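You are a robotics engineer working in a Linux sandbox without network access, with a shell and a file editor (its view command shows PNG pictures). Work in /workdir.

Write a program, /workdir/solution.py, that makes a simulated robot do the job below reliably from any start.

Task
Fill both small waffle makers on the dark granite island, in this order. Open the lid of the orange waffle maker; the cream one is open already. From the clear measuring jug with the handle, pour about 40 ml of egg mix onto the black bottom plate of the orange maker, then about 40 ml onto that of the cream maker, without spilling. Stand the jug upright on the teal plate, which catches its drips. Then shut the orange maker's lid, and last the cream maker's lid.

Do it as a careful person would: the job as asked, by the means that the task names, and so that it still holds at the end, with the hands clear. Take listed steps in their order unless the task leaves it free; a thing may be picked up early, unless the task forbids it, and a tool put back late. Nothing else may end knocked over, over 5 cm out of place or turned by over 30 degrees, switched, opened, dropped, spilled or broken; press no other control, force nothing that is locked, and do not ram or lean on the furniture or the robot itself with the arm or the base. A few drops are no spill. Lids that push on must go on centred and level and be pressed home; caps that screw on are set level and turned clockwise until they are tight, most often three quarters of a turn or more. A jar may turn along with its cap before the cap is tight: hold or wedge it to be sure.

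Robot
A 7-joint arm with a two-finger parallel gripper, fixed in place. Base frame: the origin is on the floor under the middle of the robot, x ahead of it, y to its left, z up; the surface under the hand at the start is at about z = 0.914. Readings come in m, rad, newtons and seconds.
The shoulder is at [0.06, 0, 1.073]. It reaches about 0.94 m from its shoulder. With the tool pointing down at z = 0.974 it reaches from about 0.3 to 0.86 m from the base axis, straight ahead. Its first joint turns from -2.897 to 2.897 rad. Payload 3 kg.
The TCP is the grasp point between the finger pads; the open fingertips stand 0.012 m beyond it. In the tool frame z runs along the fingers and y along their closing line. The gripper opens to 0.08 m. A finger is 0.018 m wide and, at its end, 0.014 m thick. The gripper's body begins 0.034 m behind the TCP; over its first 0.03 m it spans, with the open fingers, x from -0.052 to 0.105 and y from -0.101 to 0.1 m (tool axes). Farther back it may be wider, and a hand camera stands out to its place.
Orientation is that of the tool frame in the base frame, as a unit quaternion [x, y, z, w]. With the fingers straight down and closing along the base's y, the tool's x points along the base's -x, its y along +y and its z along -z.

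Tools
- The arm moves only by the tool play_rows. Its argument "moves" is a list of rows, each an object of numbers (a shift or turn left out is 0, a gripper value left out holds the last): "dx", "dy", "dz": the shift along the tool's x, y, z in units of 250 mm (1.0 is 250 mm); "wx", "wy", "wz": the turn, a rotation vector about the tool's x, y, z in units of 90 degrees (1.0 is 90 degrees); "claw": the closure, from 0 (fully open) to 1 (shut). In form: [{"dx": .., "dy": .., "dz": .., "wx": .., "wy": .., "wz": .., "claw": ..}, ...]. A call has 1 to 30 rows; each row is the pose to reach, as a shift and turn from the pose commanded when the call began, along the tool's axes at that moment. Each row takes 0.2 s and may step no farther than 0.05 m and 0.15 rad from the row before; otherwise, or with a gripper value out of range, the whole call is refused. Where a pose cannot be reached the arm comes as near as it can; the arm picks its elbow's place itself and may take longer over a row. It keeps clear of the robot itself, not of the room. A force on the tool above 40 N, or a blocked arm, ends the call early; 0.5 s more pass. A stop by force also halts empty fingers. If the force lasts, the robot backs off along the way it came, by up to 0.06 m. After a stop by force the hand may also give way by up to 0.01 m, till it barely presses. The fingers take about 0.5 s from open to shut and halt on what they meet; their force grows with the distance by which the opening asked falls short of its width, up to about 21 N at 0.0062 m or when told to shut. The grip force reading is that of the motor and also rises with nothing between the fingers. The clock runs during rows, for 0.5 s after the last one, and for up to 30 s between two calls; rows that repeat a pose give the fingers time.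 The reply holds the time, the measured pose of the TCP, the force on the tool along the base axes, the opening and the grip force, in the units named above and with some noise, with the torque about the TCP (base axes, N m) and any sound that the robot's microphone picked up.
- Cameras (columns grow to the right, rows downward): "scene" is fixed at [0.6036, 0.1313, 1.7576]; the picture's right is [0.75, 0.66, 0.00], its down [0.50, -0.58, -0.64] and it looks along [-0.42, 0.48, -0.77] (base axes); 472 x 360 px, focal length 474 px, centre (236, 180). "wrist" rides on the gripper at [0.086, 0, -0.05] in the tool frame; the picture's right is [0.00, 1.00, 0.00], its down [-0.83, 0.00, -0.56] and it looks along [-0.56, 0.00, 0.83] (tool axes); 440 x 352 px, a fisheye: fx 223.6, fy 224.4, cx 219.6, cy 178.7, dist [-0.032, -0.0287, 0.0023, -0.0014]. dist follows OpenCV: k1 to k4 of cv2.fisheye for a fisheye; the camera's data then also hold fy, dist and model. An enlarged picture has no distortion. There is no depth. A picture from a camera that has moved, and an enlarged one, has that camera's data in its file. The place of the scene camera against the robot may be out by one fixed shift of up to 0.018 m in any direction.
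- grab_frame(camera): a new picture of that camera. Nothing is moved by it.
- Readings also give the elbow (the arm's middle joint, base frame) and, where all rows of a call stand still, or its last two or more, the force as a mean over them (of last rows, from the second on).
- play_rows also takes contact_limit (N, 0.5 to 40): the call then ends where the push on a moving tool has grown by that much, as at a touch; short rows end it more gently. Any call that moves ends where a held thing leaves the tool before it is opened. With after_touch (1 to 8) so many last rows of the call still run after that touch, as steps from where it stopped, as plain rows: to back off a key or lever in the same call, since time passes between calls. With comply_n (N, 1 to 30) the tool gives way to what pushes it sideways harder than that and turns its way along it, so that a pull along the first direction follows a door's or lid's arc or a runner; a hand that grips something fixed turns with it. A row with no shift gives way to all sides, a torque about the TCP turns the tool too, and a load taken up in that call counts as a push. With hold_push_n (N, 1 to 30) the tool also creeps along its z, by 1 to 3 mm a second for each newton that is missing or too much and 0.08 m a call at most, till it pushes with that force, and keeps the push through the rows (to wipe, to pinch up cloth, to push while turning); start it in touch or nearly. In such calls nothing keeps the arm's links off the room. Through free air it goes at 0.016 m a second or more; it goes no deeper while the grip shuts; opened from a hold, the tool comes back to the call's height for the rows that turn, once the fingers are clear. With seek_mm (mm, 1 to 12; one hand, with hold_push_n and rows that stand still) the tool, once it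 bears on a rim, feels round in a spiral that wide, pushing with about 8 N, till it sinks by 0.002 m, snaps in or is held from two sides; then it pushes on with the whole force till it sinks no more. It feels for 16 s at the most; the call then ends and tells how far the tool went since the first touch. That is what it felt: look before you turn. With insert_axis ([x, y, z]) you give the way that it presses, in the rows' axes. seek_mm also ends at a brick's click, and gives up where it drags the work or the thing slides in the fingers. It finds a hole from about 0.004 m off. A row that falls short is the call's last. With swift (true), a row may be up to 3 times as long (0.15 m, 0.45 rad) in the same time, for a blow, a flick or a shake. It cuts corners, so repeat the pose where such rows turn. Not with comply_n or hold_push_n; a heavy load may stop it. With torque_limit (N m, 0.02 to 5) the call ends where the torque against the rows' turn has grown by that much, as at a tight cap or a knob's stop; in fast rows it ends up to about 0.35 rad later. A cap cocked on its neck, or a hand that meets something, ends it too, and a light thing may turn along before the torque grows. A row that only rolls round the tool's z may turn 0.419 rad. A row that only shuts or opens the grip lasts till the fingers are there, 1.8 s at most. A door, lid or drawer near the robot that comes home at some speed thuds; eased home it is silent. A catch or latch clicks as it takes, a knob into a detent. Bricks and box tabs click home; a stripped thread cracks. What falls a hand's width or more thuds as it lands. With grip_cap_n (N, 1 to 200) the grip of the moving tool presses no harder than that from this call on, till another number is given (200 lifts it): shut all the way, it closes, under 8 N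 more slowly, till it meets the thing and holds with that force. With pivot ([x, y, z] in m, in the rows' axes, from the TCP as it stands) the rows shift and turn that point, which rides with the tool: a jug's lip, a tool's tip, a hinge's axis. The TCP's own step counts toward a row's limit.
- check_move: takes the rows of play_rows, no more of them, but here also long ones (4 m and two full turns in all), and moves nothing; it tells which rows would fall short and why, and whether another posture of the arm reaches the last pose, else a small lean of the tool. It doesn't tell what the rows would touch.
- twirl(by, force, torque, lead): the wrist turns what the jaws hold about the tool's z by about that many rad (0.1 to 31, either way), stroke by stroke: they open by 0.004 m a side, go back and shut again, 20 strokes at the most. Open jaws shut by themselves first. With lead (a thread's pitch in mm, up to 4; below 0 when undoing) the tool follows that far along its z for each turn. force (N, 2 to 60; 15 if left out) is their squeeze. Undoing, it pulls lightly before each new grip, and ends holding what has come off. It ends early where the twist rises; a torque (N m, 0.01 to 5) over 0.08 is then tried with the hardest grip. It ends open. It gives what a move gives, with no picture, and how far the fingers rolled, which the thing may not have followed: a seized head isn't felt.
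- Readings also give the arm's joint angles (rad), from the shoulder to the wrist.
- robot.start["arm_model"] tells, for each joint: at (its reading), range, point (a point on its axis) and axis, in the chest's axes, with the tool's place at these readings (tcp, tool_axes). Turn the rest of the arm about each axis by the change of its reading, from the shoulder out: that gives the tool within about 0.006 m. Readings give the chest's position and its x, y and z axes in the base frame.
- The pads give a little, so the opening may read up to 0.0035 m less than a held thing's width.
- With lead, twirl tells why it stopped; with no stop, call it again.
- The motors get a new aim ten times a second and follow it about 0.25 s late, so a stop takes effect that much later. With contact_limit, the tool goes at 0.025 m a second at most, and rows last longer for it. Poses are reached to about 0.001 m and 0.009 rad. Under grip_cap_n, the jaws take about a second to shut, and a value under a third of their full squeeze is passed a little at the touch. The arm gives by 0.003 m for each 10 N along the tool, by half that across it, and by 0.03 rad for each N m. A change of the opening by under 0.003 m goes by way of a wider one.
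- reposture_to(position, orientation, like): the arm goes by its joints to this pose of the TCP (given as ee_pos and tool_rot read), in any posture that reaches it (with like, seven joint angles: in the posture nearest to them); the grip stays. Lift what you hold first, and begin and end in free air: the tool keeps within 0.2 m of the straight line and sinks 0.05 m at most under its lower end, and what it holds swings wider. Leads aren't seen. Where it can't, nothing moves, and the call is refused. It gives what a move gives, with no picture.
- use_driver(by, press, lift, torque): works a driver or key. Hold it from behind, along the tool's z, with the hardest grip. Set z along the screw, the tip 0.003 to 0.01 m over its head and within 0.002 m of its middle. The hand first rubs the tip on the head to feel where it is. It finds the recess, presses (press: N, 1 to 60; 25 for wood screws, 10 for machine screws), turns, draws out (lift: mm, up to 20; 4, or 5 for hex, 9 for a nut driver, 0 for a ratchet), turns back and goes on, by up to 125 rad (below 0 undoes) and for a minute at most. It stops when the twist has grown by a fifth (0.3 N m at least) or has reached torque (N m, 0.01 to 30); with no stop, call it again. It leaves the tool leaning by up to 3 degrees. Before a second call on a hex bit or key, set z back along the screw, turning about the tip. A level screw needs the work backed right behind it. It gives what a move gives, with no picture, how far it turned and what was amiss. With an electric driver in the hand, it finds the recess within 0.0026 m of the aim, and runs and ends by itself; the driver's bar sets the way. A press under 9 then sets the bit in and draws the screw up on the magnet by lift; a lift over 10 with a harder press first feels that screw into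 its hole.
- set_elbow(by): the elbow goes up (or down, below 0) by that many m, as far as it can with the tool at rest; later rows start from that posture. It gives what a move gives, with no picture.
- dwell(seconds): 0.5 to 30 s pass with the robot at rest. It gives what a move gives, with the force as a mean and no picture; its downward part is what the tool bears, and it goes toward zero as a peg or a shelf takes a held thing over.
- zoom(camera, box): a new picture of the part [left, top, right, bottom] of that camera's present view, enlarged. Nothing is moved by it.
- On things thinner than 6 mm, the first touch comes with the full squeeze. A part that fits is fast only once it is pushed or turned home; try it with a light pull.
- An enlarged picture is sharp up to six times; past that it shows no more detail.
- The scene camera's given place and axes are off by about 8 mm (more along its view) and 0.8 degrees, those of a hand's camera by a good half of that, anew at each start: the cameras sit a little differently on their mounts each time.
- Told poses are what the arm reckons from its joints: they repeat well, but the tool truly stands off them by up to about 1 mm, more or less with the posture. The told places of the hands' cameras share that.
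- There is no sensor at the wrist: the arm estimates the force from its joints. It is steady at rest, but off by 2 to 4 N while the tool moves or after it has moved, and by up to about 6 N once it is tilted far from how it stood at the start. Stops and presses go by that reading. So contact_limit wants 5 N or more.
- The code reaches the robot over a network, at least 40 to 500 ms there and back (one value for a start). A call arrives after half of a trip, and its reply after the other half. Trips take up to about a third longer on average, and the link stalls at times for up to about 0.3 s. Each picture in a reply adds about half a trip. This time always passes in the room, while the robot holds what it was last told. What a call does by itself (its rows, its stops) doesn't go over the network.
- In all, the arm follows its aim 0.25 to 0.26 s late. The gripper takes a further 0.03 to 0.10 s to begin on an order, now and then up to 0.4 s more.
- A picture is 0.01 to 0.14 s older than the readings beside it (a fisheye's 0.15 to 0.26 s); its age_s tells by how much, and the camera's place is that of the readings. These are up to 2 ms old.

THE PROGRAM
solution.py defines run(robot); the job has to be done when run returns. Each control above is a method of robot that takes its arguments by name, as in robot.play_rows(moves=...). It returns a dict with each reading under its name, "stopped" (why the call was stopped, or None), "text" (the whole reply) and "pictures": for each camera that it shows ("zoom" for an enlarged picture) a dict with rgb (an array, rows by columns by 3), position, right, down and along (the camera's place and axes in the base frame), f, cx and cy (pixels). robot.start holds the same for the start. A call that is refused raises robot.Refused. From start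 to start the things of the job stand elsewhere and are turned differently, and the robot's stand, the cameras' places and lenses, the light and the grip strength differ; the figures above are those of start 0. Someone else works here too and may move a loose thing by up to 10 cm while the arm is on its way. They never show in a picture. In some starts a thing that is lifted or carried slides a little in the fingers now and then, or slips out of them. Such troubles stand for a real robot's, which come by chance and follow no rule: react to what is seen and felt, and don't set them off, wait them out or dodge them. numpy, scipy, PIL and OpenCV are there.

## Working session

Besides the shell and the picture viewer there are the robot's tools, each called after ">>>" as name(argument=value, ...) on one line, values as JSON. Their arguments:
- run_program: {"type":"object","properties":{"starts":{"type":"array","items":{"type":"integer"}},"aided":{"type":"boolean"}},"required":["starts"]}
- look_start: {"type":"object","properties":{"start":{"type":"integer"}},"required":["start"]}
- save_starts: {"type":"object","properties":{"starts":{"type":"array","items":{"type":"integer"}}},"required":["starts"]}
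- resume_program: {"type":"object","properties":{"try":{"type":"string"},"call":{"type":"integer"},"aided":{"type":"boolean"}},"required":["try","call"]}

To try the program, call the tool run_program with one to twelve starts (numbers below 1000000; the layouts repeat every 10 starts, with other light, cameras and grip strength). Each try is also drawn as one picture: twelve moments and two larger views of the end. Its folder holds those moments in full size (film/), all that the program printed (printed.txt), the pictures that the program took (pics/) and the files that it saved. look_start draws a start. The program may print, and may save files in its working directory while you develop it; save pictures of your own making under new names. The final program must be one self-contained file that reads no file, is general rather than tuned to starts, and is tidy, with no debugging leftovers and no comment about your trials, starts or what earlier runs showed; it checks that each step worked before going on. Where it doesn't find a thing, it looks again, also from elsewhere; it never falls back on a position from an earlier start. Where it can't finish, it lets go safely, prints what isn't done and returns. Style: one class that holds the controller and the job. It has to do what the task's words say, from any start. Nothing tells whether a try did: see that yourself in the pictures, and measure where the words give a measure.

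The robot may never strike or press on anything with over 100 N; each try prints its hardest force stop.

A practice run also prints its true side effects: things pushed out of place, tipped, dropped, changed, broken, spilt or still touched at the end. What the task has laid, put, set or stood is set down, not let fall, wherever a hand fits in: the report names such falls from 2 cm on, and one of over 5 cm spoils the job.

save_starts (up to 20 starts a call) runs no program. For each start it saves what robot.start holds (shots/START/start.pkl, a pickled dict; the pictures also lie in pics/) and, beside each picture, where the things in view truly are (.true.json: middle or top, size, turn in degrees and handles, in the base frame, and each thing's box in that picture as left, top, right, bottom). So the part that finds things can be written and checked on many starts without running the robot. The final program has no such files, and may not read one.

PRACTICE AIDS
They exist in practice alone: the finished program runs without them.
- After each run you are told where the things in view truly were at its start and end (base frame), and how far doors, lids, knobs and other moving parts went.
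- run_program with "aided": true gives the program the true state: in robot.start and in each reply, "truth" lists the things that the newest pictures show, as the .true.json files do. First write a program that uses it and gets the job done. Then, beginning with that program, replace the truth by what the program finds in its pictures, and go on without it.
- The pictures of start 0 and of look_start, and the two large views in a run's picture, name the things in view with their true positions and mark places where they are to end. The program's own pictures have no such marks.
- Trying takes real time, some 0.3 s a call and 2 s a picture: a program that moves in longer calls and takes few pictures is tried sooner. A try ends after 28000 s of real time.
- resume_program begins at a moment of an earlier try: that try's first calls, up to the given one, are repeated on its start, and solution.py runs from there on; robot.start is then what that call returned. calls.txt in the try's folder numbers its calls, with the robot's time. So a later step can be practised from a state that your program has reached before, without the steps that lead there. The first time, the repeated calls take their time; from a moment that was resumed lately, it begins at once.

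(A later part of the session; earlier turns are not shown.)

```bash
cd /workdir; cat dev/p0_head.py dev/p1_makers.py
```

```text
"""Fill two waffle makers from a measuring jug, park the jug on the teal plate, shut both lids."""
import math
from collections import namedtuple
from functools import cached_property

import cv2
import numpy as np
from scipy import ndimage
from scipy.optimize import least_squares, minimize
from scipy.spatial.transform import Rotation

rad = math.radians
UP = np.array([0.0, 0.0, 1.0])
COUNTER = 0.914


def heading(angle):
    return np.array([math.cos(angle), math.sin(angle), 0.0])


def bearing(v):
    return math.atan2(v[1], v[0])


def wrap(angle):
    return (angle + math.pi) % (2 * math.pi) - math.pi


def turn(vector):
    return Rotation.from_rotvec(vector).as_matrix()


def at_height(p, z):
    return np.array([p[0], p[1], z])


def apart(a, b):
    """Distance in the plane of the counter."""
    return math.hypot(a[0] - b[0], a[1] - b[1])


def ramp(value, zero, one):
    return np.clip((value - zero) / (one - zero), 0, 1)


def smooth(image, sigma):
    return cv2.GaussianBlur(image, (0, 0), sigma)


def climb(score, start, steps):
    """The local maximum of score near start, and its value."""
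    start, steps, n = np.asarray(start), np.asarray(steps), len(start)
    best = minimize(lambda u: -score(start + u * steps), np.zeros(n), method='Nelder-Mead',
                    options=dict(initial_simplex=np.eye(n + 1, n, -1), xatol=0.02, fatol=1e-4))
    return start + best.x * steps, -best.fun


class Picture:
    """An image with its camera. 'mount' corrects the told camera: shift and turn in its own axes."""

    def __init__(self, data, mount=None):
        self.data = data
        self.rgb = np.asarray(data['rgb'], np.float32)
        self.grey = self.rgb.mean(axis=2)
        self.size = np.array(self.grey.shape[::-1])
        self.focal = np.array([data['f'], data.get('fy', data['f'])])
        self.dist = np.array(data['dist']) if 'dist' in data else None
        self.centre = np.array([data['cx'], data['cy']]) - 0.5
        self.axes = Rotation.from_matrix(np.column_stack([data['right'], data['down'], data['along']])).as_matrix()
        self.eye = np.array(data['position'], float)
        if mount is not None:
            self.eye = self.eye + self.axes @ mount[:3]
            self.axes = self.axes @ turn(mount[3:])

    def pixels(self, points):
        v = (np.asarray(points) - self.eye) @ self.axes
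        if self.dist is None:
            return self.centre + self.focal * v[..., :2] / np.maximum(v[..., 2:], 1e-6)
        off = np.maximum(np.hypot(v[..., 0], v[..., 1]), 1e-9)
        angle = np.minimum(np.arctan2(off, v[..., 2]), 1.3)
        bent = angle * np.polyval([*self.dist[::-1], 1.0], angle ** 2)
        return self.centre + self.focal * v[..., :2] * (bent / off)[..., None]

    def rays(self, pixels):
        xy = (np.asarray(pixels, float) - self.centre) / self.focal
        if self.dist is not None:
            flat = cv2.fisheye.undistortPoints(xy.reshape(-1, 1, 2), np.eye(3), self.dist)
            xy = flat.reshape(xy.shape)
        return np.concatenate([xy, np.ones_like(xy[..., :1])], axis=-1) @ self.axes.T

    def on_level(self, pixels, z):
        """Where the rays of these pixels meet the level z."""
        d = self.rays(pixels)
        return self.eye + d * (z - self.eye[2]) / np.minimum(d[..., 2:], -1e-3)

    def shows(self, pixels, margin=1):
        inside = np.all((pixels >= margin) & (pixels <= self.size - 1 - margin), axis=-1)
        if self.dist is not None:
            inside &= np.linalg.norm((pixels - self.centre) / self.focal, axis=-1) < 0.95
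        return inside

    def sample(self, image, pixels):
        return ndimage.map_coordinates(image, [pixels[..., 1], pixels[..., 0]], order=1, mode='nearest')

    def plan(self, image, middle, half, step):
        """The level through 'middle' seen from above: image (columns along x), seen mask, and each cell's place."""
        ticks = np.arange(-round(half / step), round(half / step) + 1) * step
        places = middle + np.stack([*np.meshgrid(ticks, ticks), np.zeros((len(ticks),) * 2)], axis=-1)
        pixels = self.pixels(places).astype(np.float32)
        return cv2.remap(image, pixels[..., 0], pixels[..., 1], cv2.INTER_CUBIC), self.shows(pixels), places

    def read(self, image, points):
        """The image's values at these points of the room, nan where they are out of view."""
        pixels = self.pixels(points)
        return np.where(self.shows(pixels), self.sample(image, pixels), np.nan)

    @cached_property
    def colours(self):
        """How much each pixel looks like each colour of the job, from 0 to 1."""
        r, g, b = smooth(self.rgb, 0.6).transpose(2, 0, 1)
        full = np.maximum(r, g) + 25
        warm, yellow = (r - g) / full, (g - b) / full
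        return dict(orange=ramp(warm - yellow, 0.14, 0.26) * ramp(warm, 0.15, 0.3),
                    cream=ramp(g, 50, 90) * ramp(yellow, 0.06, 0.12) * ramp(warm, 0.2, 0.14) * ramp(warm, -0.06, 0),
                    teal=ramp((np.minimum(g, 1.2 * b) - r) / full, 0.12, 0.3),
                    yolk=ramp(yellow, 0.28, 0.4) * ramp(warm, 0.02, 0.1) * ramp(g / full, 0.5, 0.58))

    @cached_property
    def shade(self):
        return np.log(smooth(self.grey, 0.7) + 15)

    def grain(self, blur):
        """The direction of lines and edges at each pixel, whatever their contrast, as a doubled angle."""
        rows, cols = np.gradient(self.shade)
        slope = cols + 1j * rows
        field = -slope ** 2 / (np.abs(slope) ** 2 + 0.04 ** 2)
        return smooth(field.real, blur), smooth(field.imag, blur)

    def follows(self, grain, curve):
        """How well lines in the picture run along a closed curve: about 0 by chance, 1 at best."""
        pixels = self.pixels(curve)
        way = np.roll(pixels, -1, axis=-2) - np.roll(pixels, 1, axis=-2)
        angle = 2 * np.arctan2(way[..., 1], way[..., 0])
        along = self.sample(grain[0], pixels) * np.cos(angle) + self.sample(grain[1], pixels) * np.sin(angle)
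        return np.mean(along * self.shows(pixels), axis=-1)

    def spots(self, image, middle, half, high, low, least):
        """Places on the level of 'middle' where the image is higher in one ring round them than in another, best first."""
        step = 0.0025
        plan, seen, places = self.plan(image, middle, half, step)
        ticks = np.arange(-round(max(*high, *low) / step), round(max(*high, *low) / step) + 1) * step
        radius = np.hypot(*np.meshgrid(ticks, ticks))
        rings = [(radius >= inner) & (radius <= outer) for inner, outer in (high, low)]
        response = cv2.filter2D(plan * seen, -1, rings[0] / rings[0].sum() - rings[1] / rings[1].sum())
        below = np.linalg.norm(places - self.eye, axis=-1) < 2.5 * (self.eye[2] - middle[2])
        tops = seen & below & (response > least) & (response == ndimage.maximum_filter(response, 15))
        return places[tops][np.argsort(-response[tops])]


def band_pass(image, fine, coarse):
    return smooth(image, fine) - smooth(image, coarse)


def peak_shift(before, peak, after):
    """Sub-sample place of a maximum from its two neighbours."""
    return 0.5 * (before - after) / np.minimum(before - 2 * peak + after, -1e-9)


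def granite_matches(a, b, middle, reach):
    """Pixel pairs of two pictures that show the same specks of the counter."""
    step, half = 0.0015, 11
    plans = []
    for picture in (a, b):
        image, seen, places = picture.plan(picture.rgb, middle, 0.36, step)
        grey = np.maximum(image.mean(axis=2), 0)
        steep = np.linalg.norm(places - picture.eye, axis=-1) < 1.75 * (picture.eye[2] - COUNTER)
        stone = seen & steep & (np.ptp(image, axis=2) < 0.25 * grey + 14) & (grey < 150)
        stone = cv2.erode(stone.astype(np.uint8), np.ones((2 * half + 1,) * 2, np.uint8))
        plans.append((band_pass(np.log(grey + 15), 0.8, 5), stone))
    (first, stone_a), (second, stone_b) = plans
    wide = half + reach
    pairs = []
    for row in range(wide, len(first) - wide, 10):
        for col in range(wide, len(first) - wide, 10):
            if not (stone_a[row, col] and stone_b[row, col]):
                continue
            score = cv2.matchTemplate(second[row - wide:row + wide + 1, col - wide:col + wide + 1],
                                      first[row - half:row + half + 1, col - half:col + half + 1],
                                      cv2.TM_CCOEFF_NORMED)
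            _, best, _, (x, y) = cv2.minMaxLoc(score)
            if best > 0.7 and 0 < x < 2 * reach and 0 < y < 2 * reach:
                shift = [x - reach + peak_shift(*score[y, x - 1:x + 2]), y - reach + peak_shift(*score[y - 1:y + 2, x]), 0]
                pairs.append((a.pixels(places[row, col]), b.pixels(places[row, col] + step * np.array(shift))))
    return np.array(pairs).reshape(-1, 2, 2)


def calibrate_mount(frames, middle):
    """How the wrist camera sits on its mount, from the counter's pattern in several frames.

    Returns the correction and the number of specks that agree with it.
    """
    mount, agreeing = np.zeros(6), 0
    spread = np.array([0.004] * 3 + [0.008] * 3)
    for reach, tolerance in ((16, 0.002), (4, 0.0006)):
        pictures = [Picture(frame, mount) for frame in frames]
        links = [(i, j, granite_matches(pictures[i], pictures[j], middle, reach))
                 for i in range(len(frames)) for j in range(i)]
        links = [link for link in links if len(link[2])]
        if not links:
            break

        def gaps(m):
            views = [Picture(frame, m) for frame in frames]
            return np.concatenate([(views[i].on_level(px[:, 0], COUNTER) - views[j].on_level(px[:, 1], COUNTER))[:, :2]
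                                   for i, j, px in links])

        mount = least_squares(lambda m: np.r_[gaps(m).ravel() / tolerance, 0.5 * m / spread], mount,
                              loss='cauchy', x_scale=spread).x
        agreeing = int(np.sum(np.linalg.norm(gaps(mount), axis=1) < 0.0012))
    return mount, agreeing


# A waffle maker: the middle of its black plate's edge, the bearing of its handle, the opening of its lid.
Maker = namedtuple('Maker', 'middle front lid')
SHUT, OPEN = 0.0, rad(102)
HINGE = np.array([-0.0745, 0, 0.002])
LID_RINGS = [(0.0588, 0.004), (0.0597, 0.022), (0.050, 0.032)]
LID_LEGS, LID_LEGS_WIDTH = np.array([0.069, 0, 0.016]), 0.05
IRON_EDGE, IRON_WALL, IRON_TOP, IRON_FLOOR = 0.053, 0.0497, 0.964, 0.956


def circle(middle, radius, angles=np.radians(np.arange(0, 360, 4))):
    return middle + np.stack([radius * np.cos(angles), radius * np.sin(angles), 0 * angles], axis=-1)


def octagon(middle, apothem, front, per_side=9):
    angles = (np.arange(8 * per_side) / per_side - 0.5) * math.pi / 4
    return circle(middle, apothem / np.cos((angles + math.pi / 8) % (math.pi / 4) - math.pi / 8), angles + front)


def on_lid(maker, points):
    """Where points of the lid stand. They are given for the shut lid, from the maker's middle, with x to its front."""
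    swung = HINGE + (np.asarray(points) - HINGE) @ turn([0, -maker.lid, 0]).T
    return maker.middle + swung @ turn(maker.front * UP).T


def lid_outline(picture, colour, maker):
    """How well the lid's outline bounds its colour in the picture, from 0 to 1."""
    rays = on_lid(maker, np.concatenate([octagon(z * UP, apothem, 0, 1) for apothem, z in LID_RINGS])) - picture.eye
    sight = rays.mean(axis=0)
    corners = rays * (sight @ sight) / (rays @ sight)[:, None]
    across = np.linalg.svd(sight[None])[2][1:]
    hull = corners[cv2.convexHull((corners @ across.T).astype(np.float32), returnPoints=False)[:, 0]]
    sides = np.roll(hull, -1, axis=0) - hull
    outward = np.cross(sides, sight)
    outward *= (np.sign(np.sum(outward * (hull - sight), axis=1)) / np.linalg.norm(outward, axis=1))[:, None]
    edge = picture.eye + hull + np.linspace(0.1, 0.9, 6)[:, None, None] * sides
    gaps = np.array([0.0005, 0.0012, 0.002, 0.003])[:, None, None, None] * outward
    step = picture.read(picture.colours[colour], edge - gaps) - picture.read(picture.colours[colour], edge + gaps)
    return np.average(np.nan_to_num(step).mean(axis=(0, 1)), weights=np.linalg.norm(sides, axis=1))


def fit_lid(picture, colour, maker):
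    """The maker near the given one whose lid fits the picture best, and how well it fits."""
    def placed(v):
        return Maker(at_height(v, IRON_TOP), v[2], maker.lid)

    best, score = climb(lambda v: lid_outline(picture, colour, placed(v)),
                        [*maker.middle[:2], maker.front], [0.002, 0.002, 0.04])
    return placed(best), score


def find_shut_maker(picture, colour, near, within):
    """A shut maker seen from above. The vents on its lid lie toward the hinge."""
    image = picture.colours[colour]
    vents = [[x, y, 0.032] for x in np.arange(-0.036, -0.004, 0.001) for y in np.arange(-0.03, 0.031, 0.005)]
    for spot in picture.spots(image, at_height(near, 0.99), within, (0, 0.055), (0.065, 0.08), 0.3)[:3]:
        maker, score = max((fit_lid(picture, colour, Maker(spot, rad(front), SHUT)) for front in (0, 15, 30)),
                           key=lambda fit: fit[1])
        if score > 0.45:
            turned = [maker._replace(front=wrap(maker.front + k * math.pi / 4)) for k in range(8)]
            return min(turned, key=lambda m: np.nanmean(picture.read(image, on_lid(m, vents))))
    return None


def fit_iron(picture, near):
    """The middle of a black waffle plate close to 'near', by its edge against the grey base, or None."""
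    def contrast(v):
        centre = at_height(v, IRON_TOP)
        step = (picture.read(picture.shade, circle(centre, IRON_EDGE + gap))
                - picture.read(picture.shade, circle(centre, IRON_EDGE - gap)))
        return np.mean(np.clip(np.nan_to_num(step), -0.5, 0.5))

    middle = near[:2]
    for gap in (0.002, 0.001):
        middle, score = climb(contrast, middle, [gap, gap])
    return at_height(middle, IRON_TOP) if score > 0.13 else None


def find_open_maker(picture, colour, near, within):
    """An open maker seen from above: a black plate in a grey octagon, with a lid of this colour standing behind it."""
    image = np.minimum(picture.shade, math.log(150))
    grain = picture.grain(1.2)
    turns = np.radians(np.arange(0, 45, 0.25))
    for spot in picture.spots(image, at_height(near, IRON_TOP), within, (0.054, 0.058), (0.044, 0.052), 0.05)[:10]:
        middle = fit_iron(picture, spot)
        if middle is None:
            continue
        side = max(turns, key=lambda front: picture.follows(grain, octagon(middle, 0.0575, front)))
        maker = max((Maker(middle, wrap(side + k * math.pi / 4), OPEN) for k in range(8)),
                    key=lambda m: lid_outline(picture, colour, m))
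        fitted, score = fit_lid(picture, colour, maker)
        if score > 0.25 and apart(fitted.middle, middle) < 0.02:
            return maker
    return None


def yellowness(picture, middle, side):
    """The hue of the half of a waffle plate that lies toward the bearing 'side', cell by cell."""
    image, seen, places = picture.plan(smooth(picture.rgb, 1.5), at_height(middle, IRON_FLOOR), 0.043, 0.001)
    offsets = places - at_height(middle, IRON_FLOOR)
    cells = image[seen & (np.linalg.norm(offsets, axis=-1) < 0.043) & (offsets @ heading(side) > 0)]
    return (cells[:, 1] - cells[:, 2]) / (cells[:, 1] + 10)


def read_volume(picture, middle):
    """The ml at rest on a waffle plate, from how much of its dark far wall stands above the liquid."""
    arc = bearing(middle - picture.eye) + np.radians(np.arange(-70, 71, 1.0))
    image = smooth(picture.grey, 0.7)

    def edge_height(radius, heights, sign):
        def step(z):
            inner, outer = (picture.read(image, circle(at_height(middle, z), radius + gap, arc)) for gap in (-4e-4, 4e-4))
            return np.nanmean(np.clip(sign * (outer - inner) / np.nanmedian(inner + outer), -0.4, 0.4))

        return max(heights, key=step)

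    top = edge_height(IRON_EDGE, IRON_TOP + np.arange(-0.003, 0.003, 5e-5), 1)
    level = edge_height(IRON_WALL, top + np.arange(-0.009, 0.001, 5e-5), -1)
    return (IRON_TOP - IRON_FLOOR - (top - level)) * math.pi * IRON_WALL ** 2 * 1e6
```

```bash
cd /workdir; cat dev/p2_jug.py; cat dev/debug.py dev/x_cal.py dev/data.py dev/build.sh
```

```text
Plate = namedtuple('Plate', 'middle')
PLATE_RADIUS, PLATE_RIM, PLATE_FLOOR = 0.0995, 0.934, 0.920


def find_plate(picture, near, within):
    """The teal plate, which may be partly hidden."""
    image = picture.colours['teal']

    def bounded(v):
        centre = at_height(v, PLATE_RIM)
        return np.mean([np.nan_to_num(picture.read(image, circle(centre, PLATE_RADIUS - gap))
                                      - picture.read(image, circle(centre, PLATE_RADIUS + gap)))
                        for gap in (0.001, 0.0025, 0.005, 0.008)])

    for spot in picture.spots(image, at_height(near, PLATE_RIM), within, (0.05, 0.095), (0.105, 0.12), 0.25)[:2]:
        middle, score = climb(bounded, spot[:2], [0.005, 0.005])
        if score > 0.3:
            return Plate(at_height(middle, PLATE_FLOOR))
    return None


# The standing jug: the middle of its foot and the bearing of its handle.
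# Its points are given from that middle, with x toward the handle.
Jug = namedtuple('Jug', 'middle handle')
PINCH, LIP, TOE = np.array([0.091, 0, 0.118]), np.array([-0.069, 0, 0.144]), np.array([-0.049, 0, 0])
RIM_RADIUS, HANDLE_WIDTH, EGG_DEPTH = 0.058, 0.022, 0.02
FROM_SPOUT = np.radians(np.arange(-180, 180, 3))
RIM = circle(LIP[2] * UP, RIM_RADIUS + 0.012 * np.exp(-(FROM_SPOUT / 0.3) ** 2), FROM_SPOUT + math.pi)


def yolk_spots(picture, near, within):
    """Where a jug may stand, on the level of 'near', by the yellow specks of the egg mix."""
    spots = picture.spots(picture.colours['yolk'], near + EGG_DEPTH * UP, within, (0, 0.022), (0.04, 0.06), 0.02)
    return [spot - EGG_DEPTH * UP for spot in spots[:3]]


def fit_jug(picture, near):
    """An upright jug within 3 cm of 'near', by its rim, or None. The spout tells how it is turned."""
    def rim(v):
        return at_height(v, near[2]) + RIM @ turn(v[2] * UP).T

    coarse, fine = picture.grain(2.5), picture.grain(1.3)
    _, _, places = picture.plan(picture.grey, near, 0.03, 0.002)
    places = places.reshape(-1, 1, 3)
    places = places[np.argsort(-picture.follows(coarse, circle(places + LIP[2] * UP, RIM_RADIUS)))[:25]]
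    starts = []
    for handle in np.radians(np.arange(0, 360, 6)):
        scores = picture.follows(coarse, places + RIM @ turn(handle * UP).T)
        starts.append((scores.max(), [*places[scores.argmax(), 0, :2], handle]))
    best, score = max((climb(lambda v: picture.follows(fine, rim(v)), start, [0.001, 0.001, 0.05])
                       for _, start in sorted(starts, reverse=True)[:8]), key=lambda fit: fit[1])
    return Jug(at_height(best, near[2]), wrap(best[2])) if score > 0.33 else None


class Hold(namedtuple('Hold', 'swing out up')):
    """The jug in the fingers: its tilt when they point straight down, and the place of the pinch on it."""

    def in_tool(self, points):
        c, s = math.cos(self.swing), math.sin(self.swing)
        return (points - [self.out, 0, self.up]) @ np.array([[-c, 0, -s], [0, 1, 0], [s, 0, -c]])


def fit_hold(picture, position, axes, expected, leeway):
    """The hold within 'leeway' rad of the expected one, by the jug's rim, or None."""
    def rim(hold):
        return position + Hold(*hold).in_tool(RIM) @ axes.T

    coarse, fine = picture.grain(3.5), picture.grain(1.6)
    slides = np.arange(-0.012, 0.013, 0.002)
    holds = [(expected.swing + swing, expected.out + out, expected.up + up)
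             for swing in np.arange(-leeway, leeway, rad(1.5)) for out in slides for up in slides]
    scores = picture.follows(coarse, np.array([rim(hold)[::2] for hold in holds]))
    best, score = max((climb(lambda v: picture.follows(fine, rim(v)), holds[k], [0.015, 0.001, 0.001])
                       for k in np.argsort(-scores)[:5]), key=lambda fit: fit[1])
    return Hold(*best) if score > 0.33 else None


# ---- development wrapper ----
import traceback, pickle, time as _time
np.set_printoptions(precision=4, suppress=True, linewidth=170)
_log = open('log.txt', 'w')
_print = print
def log(*a):
    _log.write(' '.join(str(x) for x in a) + '\n'); _log.flush()
def print(*a):
    _print(*a); log('PRINT', *a)
TRUTH = {}; NOW = dict(t=0, n=0)
class Spy:
    def __init__(s, robot):
        s.r = robot; s.start = robot.start; s.Refused = robot.Refused
        for t in robot.start.get('truth', []): TRUTH[t['name']] = t
    def __getattr__(s, name):
        def call(**k):
            NOW['n'] += 1
            r = getattr(s.r, name)(**k); NOW['t'] = r.get('time', NOW['t']); NOW['q'] = r.get('joint angles', NOW.get('q')); NOW['f'] = r.get('ft_force', NOW.get('f'))
            for t in r.get('truth', []): TRUTH[t['name']] = t
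            if r.get('stopped'): log('   STOP', name, r['stopped'])
            if 'short by' in r.get('text', ''): log('   SHORT', [l for l in r['text'].split('\n') if 'short by' in l], NOW['q'])
            return r
        return call
def fmt(x):
    if isinstance(x, Maker): return f'Maker({x.middle[0]:.4f},{x.middle[1]:.4f},{math.degrees(x.front):.1f},lid {math.degrees(x.lid):.0f})'
    if isinstance(x, Jug): return f'Jug({x.middle[0]:.4f},{x.middle[1]:.4f},{math.degrees(x.handle):.1f})'
    if isinstance(x, Plate): return f'Plate({x.middle[0]:.4f},{x.middle[1]:.4f})'
    if isinstance(x, Hold): return f'Hold({math.degrees(x.swing):.1f},{x.out:.4f},{x.up:.4f})'
    if isinstance(x, (float, np.floating)): return f'{x:.3f}'
    if isinstance(x, (tuple, list)): return '(' + ' '.join(fmt(v) for v in x) + ')'
    if isinstance(x, (Picture, WaffleJob)) or callable(x): return '.'
    return str(x)
def traced(f, name, extra=None, before=False):
    def g(*a, **k):
        if before: log(f'[{NOW["n"]} {NOW["t"]:.0f}s] > {name}', fmt(a))
        try: r = f(*a, **k)
        except Trouble as e:
            log(f'[{NOW["n"]}] {name} TROUBLE', e); raise
        if not before: log(f'[{NOW["n"]} {NOW["t"]:.0f}s] {name}', fmt(r), extra(a, r) if extra else '')
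        return r
    return g
def true_hold(job):
    j = TRUTH.get('measuring jug')
    if not j: return ''
    t = math.atan2(job.axes[2, 0], -job.axes[2, 2]) + rad(j['tilt'])
    er = np.array([-math.cos(t), 0, -math.sin(t)]); ez = np.array([math.sin(t), 0, -math.cos(t)])
    foot = job.axes.T @ (np.array(j['centre']) - job.position) - 0.0145 * er - 0.0725 * ez
    return 'true ' + fmt(Hold(t, -foot @ er, -foot @ ez))
def install():
    G = globals()
    for n in ('calibrate_mount', 'read_volume', 'fit_jug', 'find_plate'): G[n] = traced(G[n], n)
    fl = fit_lid
    def fl2(p, c, m):
        r = fl(p, c, m)
        if p.eye[2] < 1.27: log('   fit_lid', c, fmt(r), 'shift', fmt(1e3 * apart(r[0].middle, m.middle)))
        return r
    G['fit_lid'] = fl2
    for n in ('locate',): setattr(WaffleJob, n, traced(getattr(WaffleJob, n), n, lambda a, r: a[1]))
    for n in ('approach',): setattr(WaffleJob, n, traced(getattr(WaffleJob, n), n))
    WaffleJob.see_hold = traced(WaffleJob.see_hold, 'hold', lambda a, r: true_hold(a[0]))
    hs = WaffleJob.jug_has_slid
    def slid(s):
        r = hs(s)
        if r: log('   SLID')
        return r
    WaffleJob.jug_has_slid = slid
    tt = WaffleJob.tip_to
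    def tip(s, m, t):
        tt(s, m, t); log(f'   tip [{NOW["n"]} {NOW["t"]:.1f}s] {math.degrees(t):.2f} -> {math.degrees(s.jug_tilt()):.2f}')
    WaffleJob.tip_to = tip
    yl = yellowness
    def yel(*a):
        y = yl(*a); log('      y', np.percentile(y, [5, 35, 50, 70, 95]).round(3)); return y
    G['yellowness'] = yel
    for n in ('survey', 'set_lid', 'swing_lid', 'take_jug', 'lift_jug', 'let_jug_swing', 'fill', 'park_jug', 'stand_jug'):
        f = getattr(WaffleJob, n)
        def h(s, *a, f=f, n=n):
            pickle.dump({k: v for k, v in s.__dict__.items() if k != 'robot'}, open(f'state_{NOW["n"]}_{n}.pkl', 'wb')) if 0 else 0
            if n in ('take_jug', 'fill', 'park_jug', 'set_lid'):
                log('STATE', NOW['n'], repr(dict(mount=s.mount.round(5).tolist(), hub=s.hub.round(4).tolist(), places={k: v.round(4).tolist() for k, v in s.places.items()}, hold=s.hold and [round(float(v), 4) for v in s.hold])))
            return f(s, *a)
        setattr(WaffleJob, n, traced(h, n, before=True))
_run = run
def run(robot):
    install(); t0 = _time.process_time()
    try: (globals().get('experiment') or _run)(Spy(robot))
    except Exception:
        log(traceback.format_exc(limit=-3)); _print('EXC', traceback.format_exc().split('\n')[-2])
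    log('END', NOW['n'], 'calls', NOW['t'], 's; cpu', round(_time.process_time() - t0))

TAB = [([-0.0243, 0.4843, 1.3012], 40), ([0.5073, -0.0268, 1.258], 24), ([0.341, 0.3792, 1.3503], 34), ([-0.0205, 0.4848, 1.2819], 46), ([0.4325, 0.1447, 1.3488], 40), ([0.4011, 0.0871, 1.2634], 30), ([-0.0581, 0.5281, 1.2864], 38), ([0.2507, 0.2916, 1.3016], 52), ([0.2054, 0.4395, 1.3417], 42), ([0.3217, 0.3361, 1.2743], 36)]
def experiment(robot):
    global PORTION
    PORTION = min(TAB, key=lambda t: np.linalg.norm(np.array(t[0]) - robot.start['ee_pos']))[1]
    j = WaffleJob(robot); j.survey(); j.set_lid('orange', OPEN)
    j.makers = {'orange': j.locate_maker('orange')}
    j.take_jug(); j.fill('orange'); m = j.makers['orange']
    for back in (0.09, 0.06, 0.03):
        j.move(*j.spout_pose(m, READ_TILT, back), stride=0.02, spin=0.05); j.wait(0.5); read_volume(*j.see_iron(m))
    j.move(*j.spout_pose(m, CARRY_TILT, 0.07, 0.06), stride=0.02, spin=0.05)
    az = arm_bearing(j.position) - 0.6; P = round_base(arm_bearing(j.position) - 0.45, 0.5, 1.1)
    j.move(*j.jug_pose(LIP, at_height(P, 1.15), az, rad(50)), stride=0.02, spin=0.05)
    j.move(*j.jug_pose(LIP, P, az, rad(110)), stride=0.02, spin=0.05); j.wait(10)
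import sys, glob, json, time
sys.path.insert(0, '/workdir/dev')
import vis
from vis import load
import numpy as np
def truth(n):
    T = {}
    for k in (n % 10, n % 10 + 10):
        for cam in ('scene', 'wrist'):
            for t in json.load(open(f'/workdir/shots/{k}/pics/000_{cam}.true.json'))['things']: T.setdefault(t['name'], t)
    return T
def pics(run, kind):
    return [load(p) for p in sorted(glob.glob(f'/workdir/runs/{run}/pics/*_{kind}.png'))]
def lib():
    g = {}
    for p in sorted(glob.glob('/workdir/dev/p[0-9]*.py')): exec(compile(open(p).read(), p, 'exec'), g)
    return g
import cv2, math, pickle
def grid_view(P, o, ex, ey, xr, yr, res, gain=1.0, grid=0.01):
    xs = np.arange(xr[0], xr[1] - 1e-9, res); ys = np.arange(yr[1], yr[0] + 1e-9, -res)
    X = np.asarray(o) + xs[None, :, None] * np.asarray(ex) + ys[:, None, None] * np.asarray(ey)
    u = P.pixels(X).astype(np.float32)
    im = (cv2.remap(P.rgb[:, :, ::-1].copy(), u[..., 0], u[..., 1], cv2.INTER_CUBIC) * gain).clip(0, 255).astype(np.uint8)
    if grid:
        for x in np.arange(math.ceil(xr[0] / grid), xr[1] / grid):
            for y in np.arange(math.ceil(yr[0] / grid), yr[1] / grid):
                px = (int(round((x * grid - xr[0]) / res)), int(round((yr[1] - y * grid) / res)))
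                cv2.circle(im, px, 2 if (x % 5 == 0 and y % 5 == 0) else 1, (0, 255, 0) if (x % 5 == 0 or y % 5 == 0) else (255, 255, 0), -1)
            cv2.putText(im, '%d' % round(x * grid * 100), (int((x * grid - xr[0]) / res) - 5, 12), 0, 0.4, (0, 255, 255), 1)
        for y in np.arange(math.ceil(yr[0] / grid), yr[1] / grid):
            cv2.putText(im, '%d' % round(y * grid * 100), (2, int((yr[1] - y * grid) / res) + 4), 0, 0.4, (0, 255, 255), 1)
    return im
def tile(ims, n, path='/workdir/tmp/a.png'):
    h = max(i.shape[0] for i in ims); w = max(i.shape[1] for i in ims)
    ims = [cv2.copyMakeBorder(i, 0, h - i.shape[0], 0, w - i.shape[1], 0) for i in ims]
    while len(ims) % n: ims.append(np.zeros_like(ims[0]))
    cv2.imwrite(path, np.vstack([np.hstack(ims[i:i + n]) for i in range(0, len(ims), n)]))
from scipy.spatial.transform import Rotation as Rot
def start(n): return pickle.load(open(f'/workdir/shots/{n}/start.pkl', 'rb'))
def tool_of(n, c):
    s = start(n); w = s['pictures']['wrist']; R0 = Rot.from_quat(s['tool_rot']).as_matrix()
    A0 = np.column_stack([w['right'], w['down'], w['along']]); A = np.column_stack([c['right'], c['down'], c['along']])
    R = Rot.from_matrix(A @ A0.T @ R0).as_matrix()
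    return c['position'] - R @ R0.T @ (np.array(w['position']) - s['ee_pos']), R
def draw(P, curves, scale=1, colour=(0, 255, 0), im=None):
    if im is None: im = cv2.resize(P.rgb[:, :, ::-1].astype(np.uint8), None, fx=scale, fy=scale, interpolation=cv2.INTER_CUBIC)
    for u in P.pixels(curves.reshape(-1, 3)):
        cv2.circle(im, tuple(int(round(((v + 0.5) * scale - 0.5) * 4)) for v in np.clip(u, -999, 9999)), 3, colour, -1, shift=2)
    return im
MOUNTS = pickle.load(open('/workdir/tmp/mounts.pkl', 'rb'))
#!/bin/sh
# build.sh [extra files]: no arguments = final program
cd /workdir; cat dev/p[0-9]*.py "$@" > solution.py; python3 -m py_compile solution.py && rm -rf __pycache__
```

```bash
cd /workdir; cat dev/p3_job.py
```

```text
SHOULDER = np.array([0.06, 0.0, 0.0])
TWIST_RANGE = (-5.2, 0.5)
CAMERA_SLANT = rad(34)
TRIES = 4
PORTION, ML_PER_RAD = 40.0, 14 / rad(1)
CARRY_TILT, READ_TILT, POUR_TILTS = rad(50), rad(60), (rad(63), rad(84))


def arm_bearing(point):
    return bearing(point - SHOULDER)


def round_base(angle, radius, z):
    return at_height(SHOULDER + radius * heading(angle), z)


def hand(side, lean):
    """Tool axes with the camera toward the bearing 'side' and the fingers leaning that way from plumb."""
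    x = heading(side) * math.cos(lean) + UP * math.sin(lean)
    z = heading(side) * math.sin(lean) - UP * math.cos(lean)
    return np.column_stack([x, np.cross(z, x), z])


def side_of(axes):
    return bearing(axes[:, 1]) + math.pi / 2


def twist_for(side, position):
    """The turn of the hand against the arm that comes nearest to this camera side within the wrist's range."""
    centre = np.mean(TWIST_RANGE)
    return np.clip(centre + wrap(side - arm_bearing(position) - centre), *TWIST_RANGE)


def pour_side(maker):
    """The bearing of the spout in pouring: toward the hinge, a little askew to pass the maker's neighbours."""
    return maker.front + math.pi - 0.4


class Trouble(Exception):
    """A step did not go as planned."""


class WaffleJob:
    """The robot's controller and the job."""

    def __init__(self, robot):
        self.robot = robot
        self.claw = 0.0
        self.mount = np.zeros(6)
        self.hub = None
        self.places = {}
        self.hold = None
        self.last_pour_tilt = None
        self.note(robot.start)
        self.first_frame = robot.start['pictures']['wrist']
        camera = Picture(self.first_frame)
        self.camera_place = self.axes.T @ (camera.eye - self.position)
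        self.camera_axes = self.axes.T @ camera.axes

    # Moving

    def note(self, reply):
        self.position = np.array(reply['ee_pos'], float)
        self.axes = Rotation.from_quat(reply['tool_rot']).as_matrix()
        self.wrist_angle = reply['joint angles'][6]
        self.gap = reply['finger_gap']
        return reply

    def play(self, poses, **options):
        """Lead the tool through these poses, one a row."""
        for first in range(0, len(poses), 22):
            rows = []
            for position, axes in poses[first:first + 22]:
                shift = self.axes.T @ (position - self.position) / 0.25
                spin = Rotation.from_matrix(self.axes.T @ axes).as_rotvec() / (math.pi / 2)
                rows.append(dict(zip(('dx', 'dy', 'dz', 'wx', 'wy', 'wz', 'claw'), map(float, [*shift, *spin, self.claw]))))
            try:
                reply = self.note(self.robot.play_rows(moves=rows, **options))
            except self.robot.Refused as refusal:
                raise Trouble(f'a move was refused: {refusal}') from None
            if reply['stopped']:
                raise Trouble(f'a move was stopped: {reply["stopped"]}')
            if np.linalg.norm(self.position - position) > 0.009 or Rotation.from_matrix(self.axes.T @ axes).magnitude() > 0.07:
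                raise Trouble('the arm fell short of a pose')

    def move(self, position, axes=None, stride=0.04, spin=0.12, **options):
        """A straight move, in rows of at most 'stride' m and 'spin' rad."""
        shift = position - self.position
        rotation = np.zeros(3) if axes is None else Rotation.from_matrix(axes @ self.axes.T).as_rotvec()
        count = math.ceil(max(np.linalg.norm(shift) / stride, np.linalg.norm(rotation) / spin, 1))
        self.play([(self.position + part * shift, turn(part * rotation) @ self.axes)
                   for part in np.arange(1, count + 1) / count], **options)

    def travel(self, position, axes, stride=0.04, spin=0.12):
        """A move round the base, the hand turning the way its wrist allows; then the elbow is raised again."""
        twist = -math.pi - self.wrist_angle
        twist += wrap(side_of(self.axes) - arm_bearing(self.position) - twist)
        start = np.array([arm_bearing(self.position), apart(self.position, SHOULDER), self.position[2], twist])
        goal = np.array([arm_bearing(position), apart(position, SHOULDER), position[2], twist_for(side_of(axes), position)])
        upright, upright_goal = (turn(-side_of(a) * UP) @ a for a in (self.axes, axes))
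        lean = Rotation.from_matrix(upright_goal @ upright.T).as_rotvec()
        way = goal - start
        length = np.linalg.norm(way[:3] * [max(start[1], goal[1]), 1, 1])
        count = math.ceil(max(length / stride, math.hypot(way[0] + way[3], np.linalg.norm(lean)) / spin, 1))
        poses = []
        for part in np.arange(1, count + 1) / count:
            now = start + part * way
            poses.append((round_base(*now[:3]), turn((now[0] + now[3]) * UP) @ turn(part * lean) @ upright))
        self.play(poses)
        self.raise_elbow()

    def raise_elbow(self):
        try:
            self.note(self.robot.set_elbow(by=0.2))
        except self.robot.Refused:
            pass

    def grip(self, claw, **options):
        self.claw = claw
        self.play([(self.position, self.axes)], **options)
        self.wait(0.5)

    def wait(self, seconds):
        self.note(self.robot.dwell(seconds=seconds))

    def rise_to(self, z, stride=0.04):
        if self.position[2] < z - 0.005:
            self.move(at_height(self.position, z), stride=stride)

    def swing_to_hub(self, z, **pace):
        """To the free place in front of the makers, without turning the wrist."""
        self.travel(at_height(self.hub, z), turn((arm_bearing(self.hub) - arm_bearing(self.position)) * UP) @ self.axes, **pace)

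    def let_go(self, claw):
        """Open the fingers and draw them back."""
        self.grip(claw)
        self.hold = None
        self.move(self.position - 0.05 * self.axes[:, 2], stride=0.02)

    # Looking

    def photo(self, camera='wrist'):
        self.wait(0.5)
        return Picture(self.robot.grab_frame(camera=camera)['pictures'][camera], self.mount if camera == 'wrist' else None)

    def zoom(self, points):
        """An enlarged wrist picture that holds these points."""
        right, down, along = (self.axes @ self.camera_axes).T
        camera = Picture({**self.first_frame, 'position': self.position + self.axes @ self.camera_place,
                          'right': right, 'down': down, 'along': along}, self.mount)
        pixels = camera.pixels(points)
        centre, half = (pixels.min(axis=0) + pixels.max(axis=0)) / 2, max(np.ptp(pixels, axis=0).max() / 2, 20)
        centre = np.clip(centre, 10, camera.size - 10)
        box = [*np.maximum(centre - half, 0), *np.minimum(centre + half, camera.size)]
        return Picture(self.robot.zoom(camera='wrist', box=[int(round(v)) for v in box])['pictures']['zoom'], self.mount)

    def look_at(self, point, side=None, back=None, height=1.36):
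        """A picture of a point from above, the camera standing 'back' from it toward the bearing 'side'."""
        side = bearing(self.hub - point) if side is None else side
        back = max(0.15, apart(point, self.hub) - 0.1) if back is None else back
        eye = at_height(point + back * heading(side), height)
        axes = hand(side, CAMERA_SLANT - math.atan2(back, height - point[2]))
        self.rise_to(1.19)
        try:
            self.travel(eye - axes @ self.camera_place, axes)
        except Trouble:
            if self.position[2] < 1.18:
                raise
        return self.photo()

    def locate(self, name, finder):
        """Look for a thing where it was last seen, then from another side, then all along the counter."""
        last = self.places.get(name, at_height(self.hub, COUNTER))
        sweep = [round_base(angle, 0.55, COUNTER) for angle in arm_bearing(self.hub) + np.array([0, 0.6, -0.6, 1.2, -1.2])
                 if abs(angle) < rad(115)]
        for point, aside in [(last, 0), (last, 0.7), (last, -0.7), *((point, 0) for point in sweep)]:
            found = finder(self.look_at(point, bearing(self.hub - point) + aside), point)
            if found and apart(found.middle, point) > 0.12:
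                found = finder(self.look_at(found.middle), found.middle)
            if found:
                self.places[name] = found.middle
                return found
        raise Trouble(f'the {name} was not found')

    def locate_maker(self, colour):
        return self.locate(f'{colour} maker', lambda picture, near: (find_open_maker(picture, colour, near, 0.35)
                                                                     or find_shut_maker(picture, colour, near, 0.35)))

    def locate_jug(self):
        def finder(picture, near):
            near = at_height(near, self.places.get('jug', COUNTER * UP)[2])
            for spot in [*yolk_spots(picture, near, 0.35), near]:
                jug = self.jug_at(spot)
                if jug:
                    return jug
            return None

        return self.locate('jug', finder)

    def jug_at(self, spot):
        return fit_jug(self.zoom(circle(spot + LIP[2] * UP, 0.11)), spot)

    def survey(self):
        """Find the working area, and learn how the wrist camera sits."""
        if arm_bearing(self.position) > rad(90):
            # The robot's own mast is in the way of a straight rise on this side.
            self.move(round_base(rad(80), min(apart(self.position, SHOULDER), 0.39), self.position[2]))
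        self.rise_to(1.33)
        for angle in np.radians([45, 0, 80, -45, -90, -135]):
            pictures = [self.photo('scene'), self.photo()]
            spots = [spot for picture in pictures
                     for spot in picture.spots(picture.colours['orange'], 0.99 * UP, 1.0, (0, 0.05), (0.075, 0.09), 0.45)
                     if 0.3 < apart(spot, SHOULDER) < 0.9]
            if spots:
                break
            self.travel(round_base(angle, 0.42, 1.33), hand(angle + math.pi, 0))
        else:
            raise Trouble('the orange maker was not found')
        orange = spots[0]
        outward = arm_bearing(orange)
        self.hub = round_base(outward + 0.1, 0.42, 1.33)
        self.swing_to_hub(1.33)
        middle = at_height(self.hub + (apart(orange, SHOULDER) - 0.42) * heading(outward + 0.4), COUNTER)
        for lift in (0, 0.03):
            frames = [self.look_at(middle, outward + twist, back, height + lift).data
                      for twist, back, height in ((-math.pi, 0.16, 1.31), (-math.pi / 2, 0.12, 1.27), (0, 0.03, 1.29))]
            self.mount, agreeing = calibrate_mount(frames, middle)
            if agreeing > 40:
                break
        self.places = {'orange maker': orange, 'cream maker': middle, 'teal plate': middle}
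        for picture in [self.photo('scene'), *(Picture(frame, self.mount) for frame in frames)]:
            cream, plate = find_open_maker(picture, 'cream', middle, 0.4), find_plate(picture, middle, 0.6)
            self.places.update({name: thing.middle for name, thing in (('cream maker', cream), ('teal plate', plate)) if thing})
            for spot in yolk_spots(picture, middle, 0.6)[:1]:
                if apart(spot, SHOULDER) < 0.8:
                    self.places.setdefault('jug', spot)

    # Lids

    def set_lid(self, colour, goal):
        """Open or shut a lid until a look from above shows it so."""
        for attempt in range(TRIES + 1):
            maker = self.locate_maker(colour)
            if maker.lid == goal:
                return
            if attempt < TRIES:
                try:
                    self.swing_lid(colour, maker, goal)
                except Trouble as trouble:
                    print(f'Trying the {colour} lid again: {trouble}')
                    self.let_go(0.0)
        raise Trouble(f'the {colour} lid does not follow')

    def swing_lid(self, colour, maker, goal):
        """Pinch the lid's handle across its legs, lightly so that it can turn in the fingers, and lead it round."""
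        def pose(angle):
            axes = hand(maker.front, rad(-30) + 0.18 * angle)
            return on_lid(maker._replace(lid=angle), LID_LEGS) - axes @ [-0.002, 0, 0.009], axes

        position, axes = pose(maker.lid)
        self.grip(0.0)
        self.travel(position - 0.05 * axes[:, 2] + (0.08 if maker.lid == SHUT else 0) * UP, axes)
        seen, score = fit_lid(self.photo(), colour, maker)
        if score < 0.25 or apart(seen.middle, maker.middle) > 0.009:
            raise Trouble('the maker is no longer where it was')
        self.move(position - 0.03 * axes[:, 2], axes)
        self.move(position, axes, stride=0.01, contact_limit=15)
        self.grip(1.0, grip_cap_n=5)
        if abs(self.gap - LID_LEGS_WIDTH) > 0.006:
            raise Trouble('the fingers missed the handle')
        angles = np.linspace(maker.lid, np.clip(goal, rad(3), rad(97)), 22)
        self.play([pose(angle) for angle in angles[1:]])
        self.let_go(0.0)

    # The jug

    def take_jug(self):
        """Pick the jug up and bring it into the hold for pouring."""
        for _ in range(TRIES):
            jug = self.locate_jug()
            try:
                self.lift_jug(jug)
                break
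            except Trouble as trouble:
                print(f'Trying the jug again: {trouble}')
                if self.holds_jug():
                    raise
                self.let_go(0.3)
                self.rise_to(1.19)
                self.swing_to_hub(1.25)
        else:
            raise Trouble('the jug could not be lifted')
        self.let_jug_swing()

    def holds_jug(self):
        return self.claw == 1.0 and self.hold is not None and abs(self.gap - HANDLE_WIDTH) < 0.005

    def lift_jug(self, jug):
        """Pinch the top corner of the handle from above, with the camera over the jug, and lift."""
        def pose():
            pinch = jug.middle + turn(jug.handle * UP) @ PINCH
            return pinch, hand(arm_bearing(pinch) + twist_for(jug.handle + math.pi, pinch), 0)

        self.claw = 0.3
        pinch, axes = pose()
        self.travel(at_height(self.hub, 1.24), turn((arm_bearing(self.hub) - arm_bearing(pinch)) * UP) @ axes)
        self.travel(pinch + 0.15 * UP + 0.06 * axes[:, 0], axes)
        self.wait(0.5)
        seen = self.jug_at(jug.middle)
        if not seen or abs(wrap(seen.handle - jug.handle)) > 0.3:
            raise Trouble('the jug is no longer where it was')
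        jug = seen
        pinch, axes = pose()
        self.move(pinch + 0.06 * UP, axes)
        self.move(pinch, axes, stride=0.01, contact_limit=12)
        self.grip(1.0, grip_cap_n=200)
        self.hold = Hold(0.0, PINCH[0], PINCH[2])
        if not self.holds_jug():
            raise Trouble('the fingers missed the handle')
        self.rise_to(pinch[2] + 0.06, stride=0.005)
        self.rise_to(pinch[2] + 0.15, stride=0.015)
        if not self.holds_jug():
            raise Trouble('the jug slipped out')

    def let_jug_swing(self):
        """Lean the hand back while the jug hangs in an eased grip, so that the camera looks over its spout."""
        self.swing_to_hub(1.19, stride=0.02, spin=0.08)
        side, lean = arm_bearing(self.hub) - 1.3, rad(45)
        self.travel(self.position, hand(side, 0), spin=0.08)
        self.grip(1.0, grip_cap_n=20)
        self.hold = Hold(rad(62), PINCH[0], PINCH[2] + 0.004)
        while True:
            self.move(self.position, hand(side, lean), spin=0.05)
            self.hold = self.see_hold(rad(24))
            if self.hold.swing > rad(76) or lean > rad(80):
                break
            lean += max(0.7 * (rad(80) - self.hold.swing), rad(4))
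        self.grip(1.0, grip_cap_n=200)
        self.move(self.position, hand(side, self.hold.swing - CARRY_TILT), spin=0.05)

    def see_hold(self, leeway):
        """How the jug sits in the fingers now."""
        if not self.holds_jug():
            raise Trouble('the jug left the fingers')
        for nudge in (0.01, -0.01, 0):
            self.wait(0.5)
            rims = [self.hold._replace(swing=self.hold.swing + change).in_tool(RIM * [1.15, 1.15, 1]) for change in (-leeway, leeway)]
            hold = fit_hold(self.zoom(self.position + np.concatenate(rims) @ self.axes.T), self.position, self.axes, self.hold, leeway)
            if hold:
                return hold
            self.move(self.position + abs(nudge) * UP + 2 * nudge * self.axes[:, 1], stride=0.01)
        raise Trouble('the jug cannot be seen in the hand')

    def jug_has_slid(self):
        """Look at the held jug; if it has slid in the fingers, go on from how it sits now."""
        hold = self.see_hold(rad(9))
        sights = [h.in_tool(RIM) - self.camera_place for h in (hold, self.hold)]
        sights = [sight / np.linalg.norm(sight, axis=1, keepdims=True) for sight in sights]
        if np.linalg.norm(sights[0] - sights[1], axis=1).mean() < 0.012:
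            return False
        self.hold = hold
        return True

    def jug_pose(self, point, place, side, tilt):
        """The tool's pose that brings this point of the held jug to 'place', spout toward 'side'."""
        axes = hand(side, self.hold.swing - tilt)
        return place - axes @ self.hold.in_tool(point), axes

    def jug_tilt(self):
        return self.hold.swing - math.atan2(self.axes[2, 0], -self.axes[2, 2])

    # Pouring

    def spout_pose(self, maker, tilt, back, above=0.0):
        """The lip 'back' from the plate's middle, as low as the jug's foot allows over the things beside it."""
        side = pour_side(maker)
        foot_drop = LIP[2] * math.cos(tilt) - (TOE[0] - LIP[0]) * math.sin(tilt)
        return self.jug_pose(LIP, maker.middle - back * heading(side) + (max(0.037, foot_drop + 0.008) + above) * UP, side, tilt)

    def approach(self, colour, maker):
        """Bring the jug before an open maker. Returns the maker as it stands now and a close picture of its plate."""
        for back, above in ((0.07, 0.06), (0.16, 0.1), (0.07, 0.06), (0.2, 0.14), (0.07, 0.06)):
            self.rise_to(self.spout_pose(maker, CARRY_TILT, back, above)[0][2], stride=0.02)
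            self.travel(*self.spout_pose(maker, CARRY_TILT, back, above), stride=0.02, spin=0.06)
            seen = find_open_maker(self.photo(), colour, maker.middle, 0.2)
            if seen and apart(seen.middle, maker.middle) < 0.02:
                self.jug_has_slid()
                self.move(*self.spout_pose(seen, READ_TILT, 0.07), stride=0.015, spin=0.04)
                return seen
            maker = seen or maker
        raise Trouble(f'the open {colour} maker was not found')

    def see_iron(self, maker):
        """A close picture of the maker's plate and the plate's middle in it."""
        picture = self.zoom(circle(maker.middle, 0.07))
        middle = fit_iron(picture, maker.middle)
        if middle is None or apart(middle, maker.middle) > 0.01:
            raise Trouble('the maker is no longer where it was')
        return picture, middle

    def tip_to(self, maker, tilt):
        self.move(*self.spout_pose(maker, tilt, 0.012), stride=0.008, spin=0.015)

    def cover_plate(self, maker):
        """Tip the jug little by little until the egg mix has spread over the plate. Returns the tilt that did it."""
        side = pour_side(maker)
        dry = np.percentile(yellowness(*self.see_iron(maker), side), 35)
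        tilt = self.last_pour_tilt - rad(1) if self.last_pour_tilt else POUR_TILTS[0]
        self.tip_to(maker, tilt - rad(2))
        while True:
            self.tip_to(maker, tilt)
            self.wait(1.0)
            wet = np.mean(yellowness(*self.see_iron(maker), side) > dry + 0.04)
            if wet > 0.45:
                return self.jug_tilt()
            tilt = self.jug_tilt() + rad(0.5 if wet > 0.03 else 1.2)
            if tilt > POUR_TILTS[1]:
                raise Trouble('no egg mix comes out')

    def measure(self, maker):
        """Stop the flow, draw the jug aside and read the level on the plate."""
        self.move(*self.spout_pose(maker, READ_TILT, 0.012), stride=0.01, spin=0.04)
        self.wait(1.5)
        self.move(*self.spout_pose(maker, READ_TILT, 0.07), stride=0.015)
        self.wait(1.0)
        return read_volume(*self.see_iron(maker))

    def fill(self, colour):
        maker = self.approach(colour, self.makers[colour])
        self.jug_has_slid()
        tilt = self.cover_plate(maker)
        volume = self.measure(maker)
        for _ in range(10):
            if volume > PORTION - 2.5:
                break
            if self.jug_has_slid():
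                tilt -= rad(1)
            tilt += 0.7 * (PORTION - volume) / ML_PER_RAD
            self.tip_to(maker, tilt - rad(2))
            self.tip_to(maker, tilt)
            tilt = self.jug_tilt()
            self.wait(4.0)
            volume = self.measure(maker)
        self.last_pour_tilt = tilt
        print(f'The {colour} maker holds about {volume:.0f} ml.')
        self.move(*self.spout_pose(maker, CARRY_TILT, 0.07, 0.06), stride=0.015, spin=0.04)

    # Setting down

    def stand_jug(self, place, side):
        """Set the jug on its toe, roll it upright as the handle turns in the fingers, and let go."""
        toe, tilt = place - TOE[0] * heading(side), rad(35)
        self.move(*self.jug_pose(TOE, toe + 0.08 * UP, side, tilt), stride=0.02, spin=0.05)
        self.move(*self.jug_pose(TOE, toe + 0.03 * UP, side, tilt), stride=0.01)
        self.jug_has_slid()
        self.move(*self.jug_pose(TOE, toe + 0.01 * UP, side, tilt), stride=0.005)
        self.move(*self.jug_pose(TOE, toe, side, tilt), stride=0.002)
        self.play([(self.jug_pose(TOE, toe, side, now)[0], hand(side, self.hold.swing - tilt - 0.3 * (tilt - now)))
                   for now in np.linspace(tilt, 0, 21)[1:]])
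        self.let_go(0.2)
        self.places['jug'] = place

    def park_jug(self):
        place = self.places['teal plate']
        for back in (0.2, 0.2, 0.28, 0.2):
            side = arm_bearing(place)
            self.travel(*self.jug_pose(TOE, at_height(place - back * heading(side), 1.03), side, rad(40)), stride=0.02, spin=0.06)
            plate = find_plate(self.photo(), place, 0.3)
            if plate and apart(plate.middle, place) < 0.04:
                break
            place = plate.middle if plate else place
        else:
            raise Trouble('the teal plate was not found')
        self.places['teal plate'] = plate.middle
        self.stand_jug(plate.middle, side)

    def run(self):
        self.survey()
        self.set_lid('orange', OPEN)
        self.makers = {colour: self.locate_maker(colour) for colour in ('orange', 'cream')}
        self.take_jug()
        self.fill('orange')
        self.fill('cream')
        self.park_jug()
        self.set_lid('orange', SHUT)
        self.set_lid('cream', SHUT)


def run(robot):
    WaffleJob(robot).run()
```

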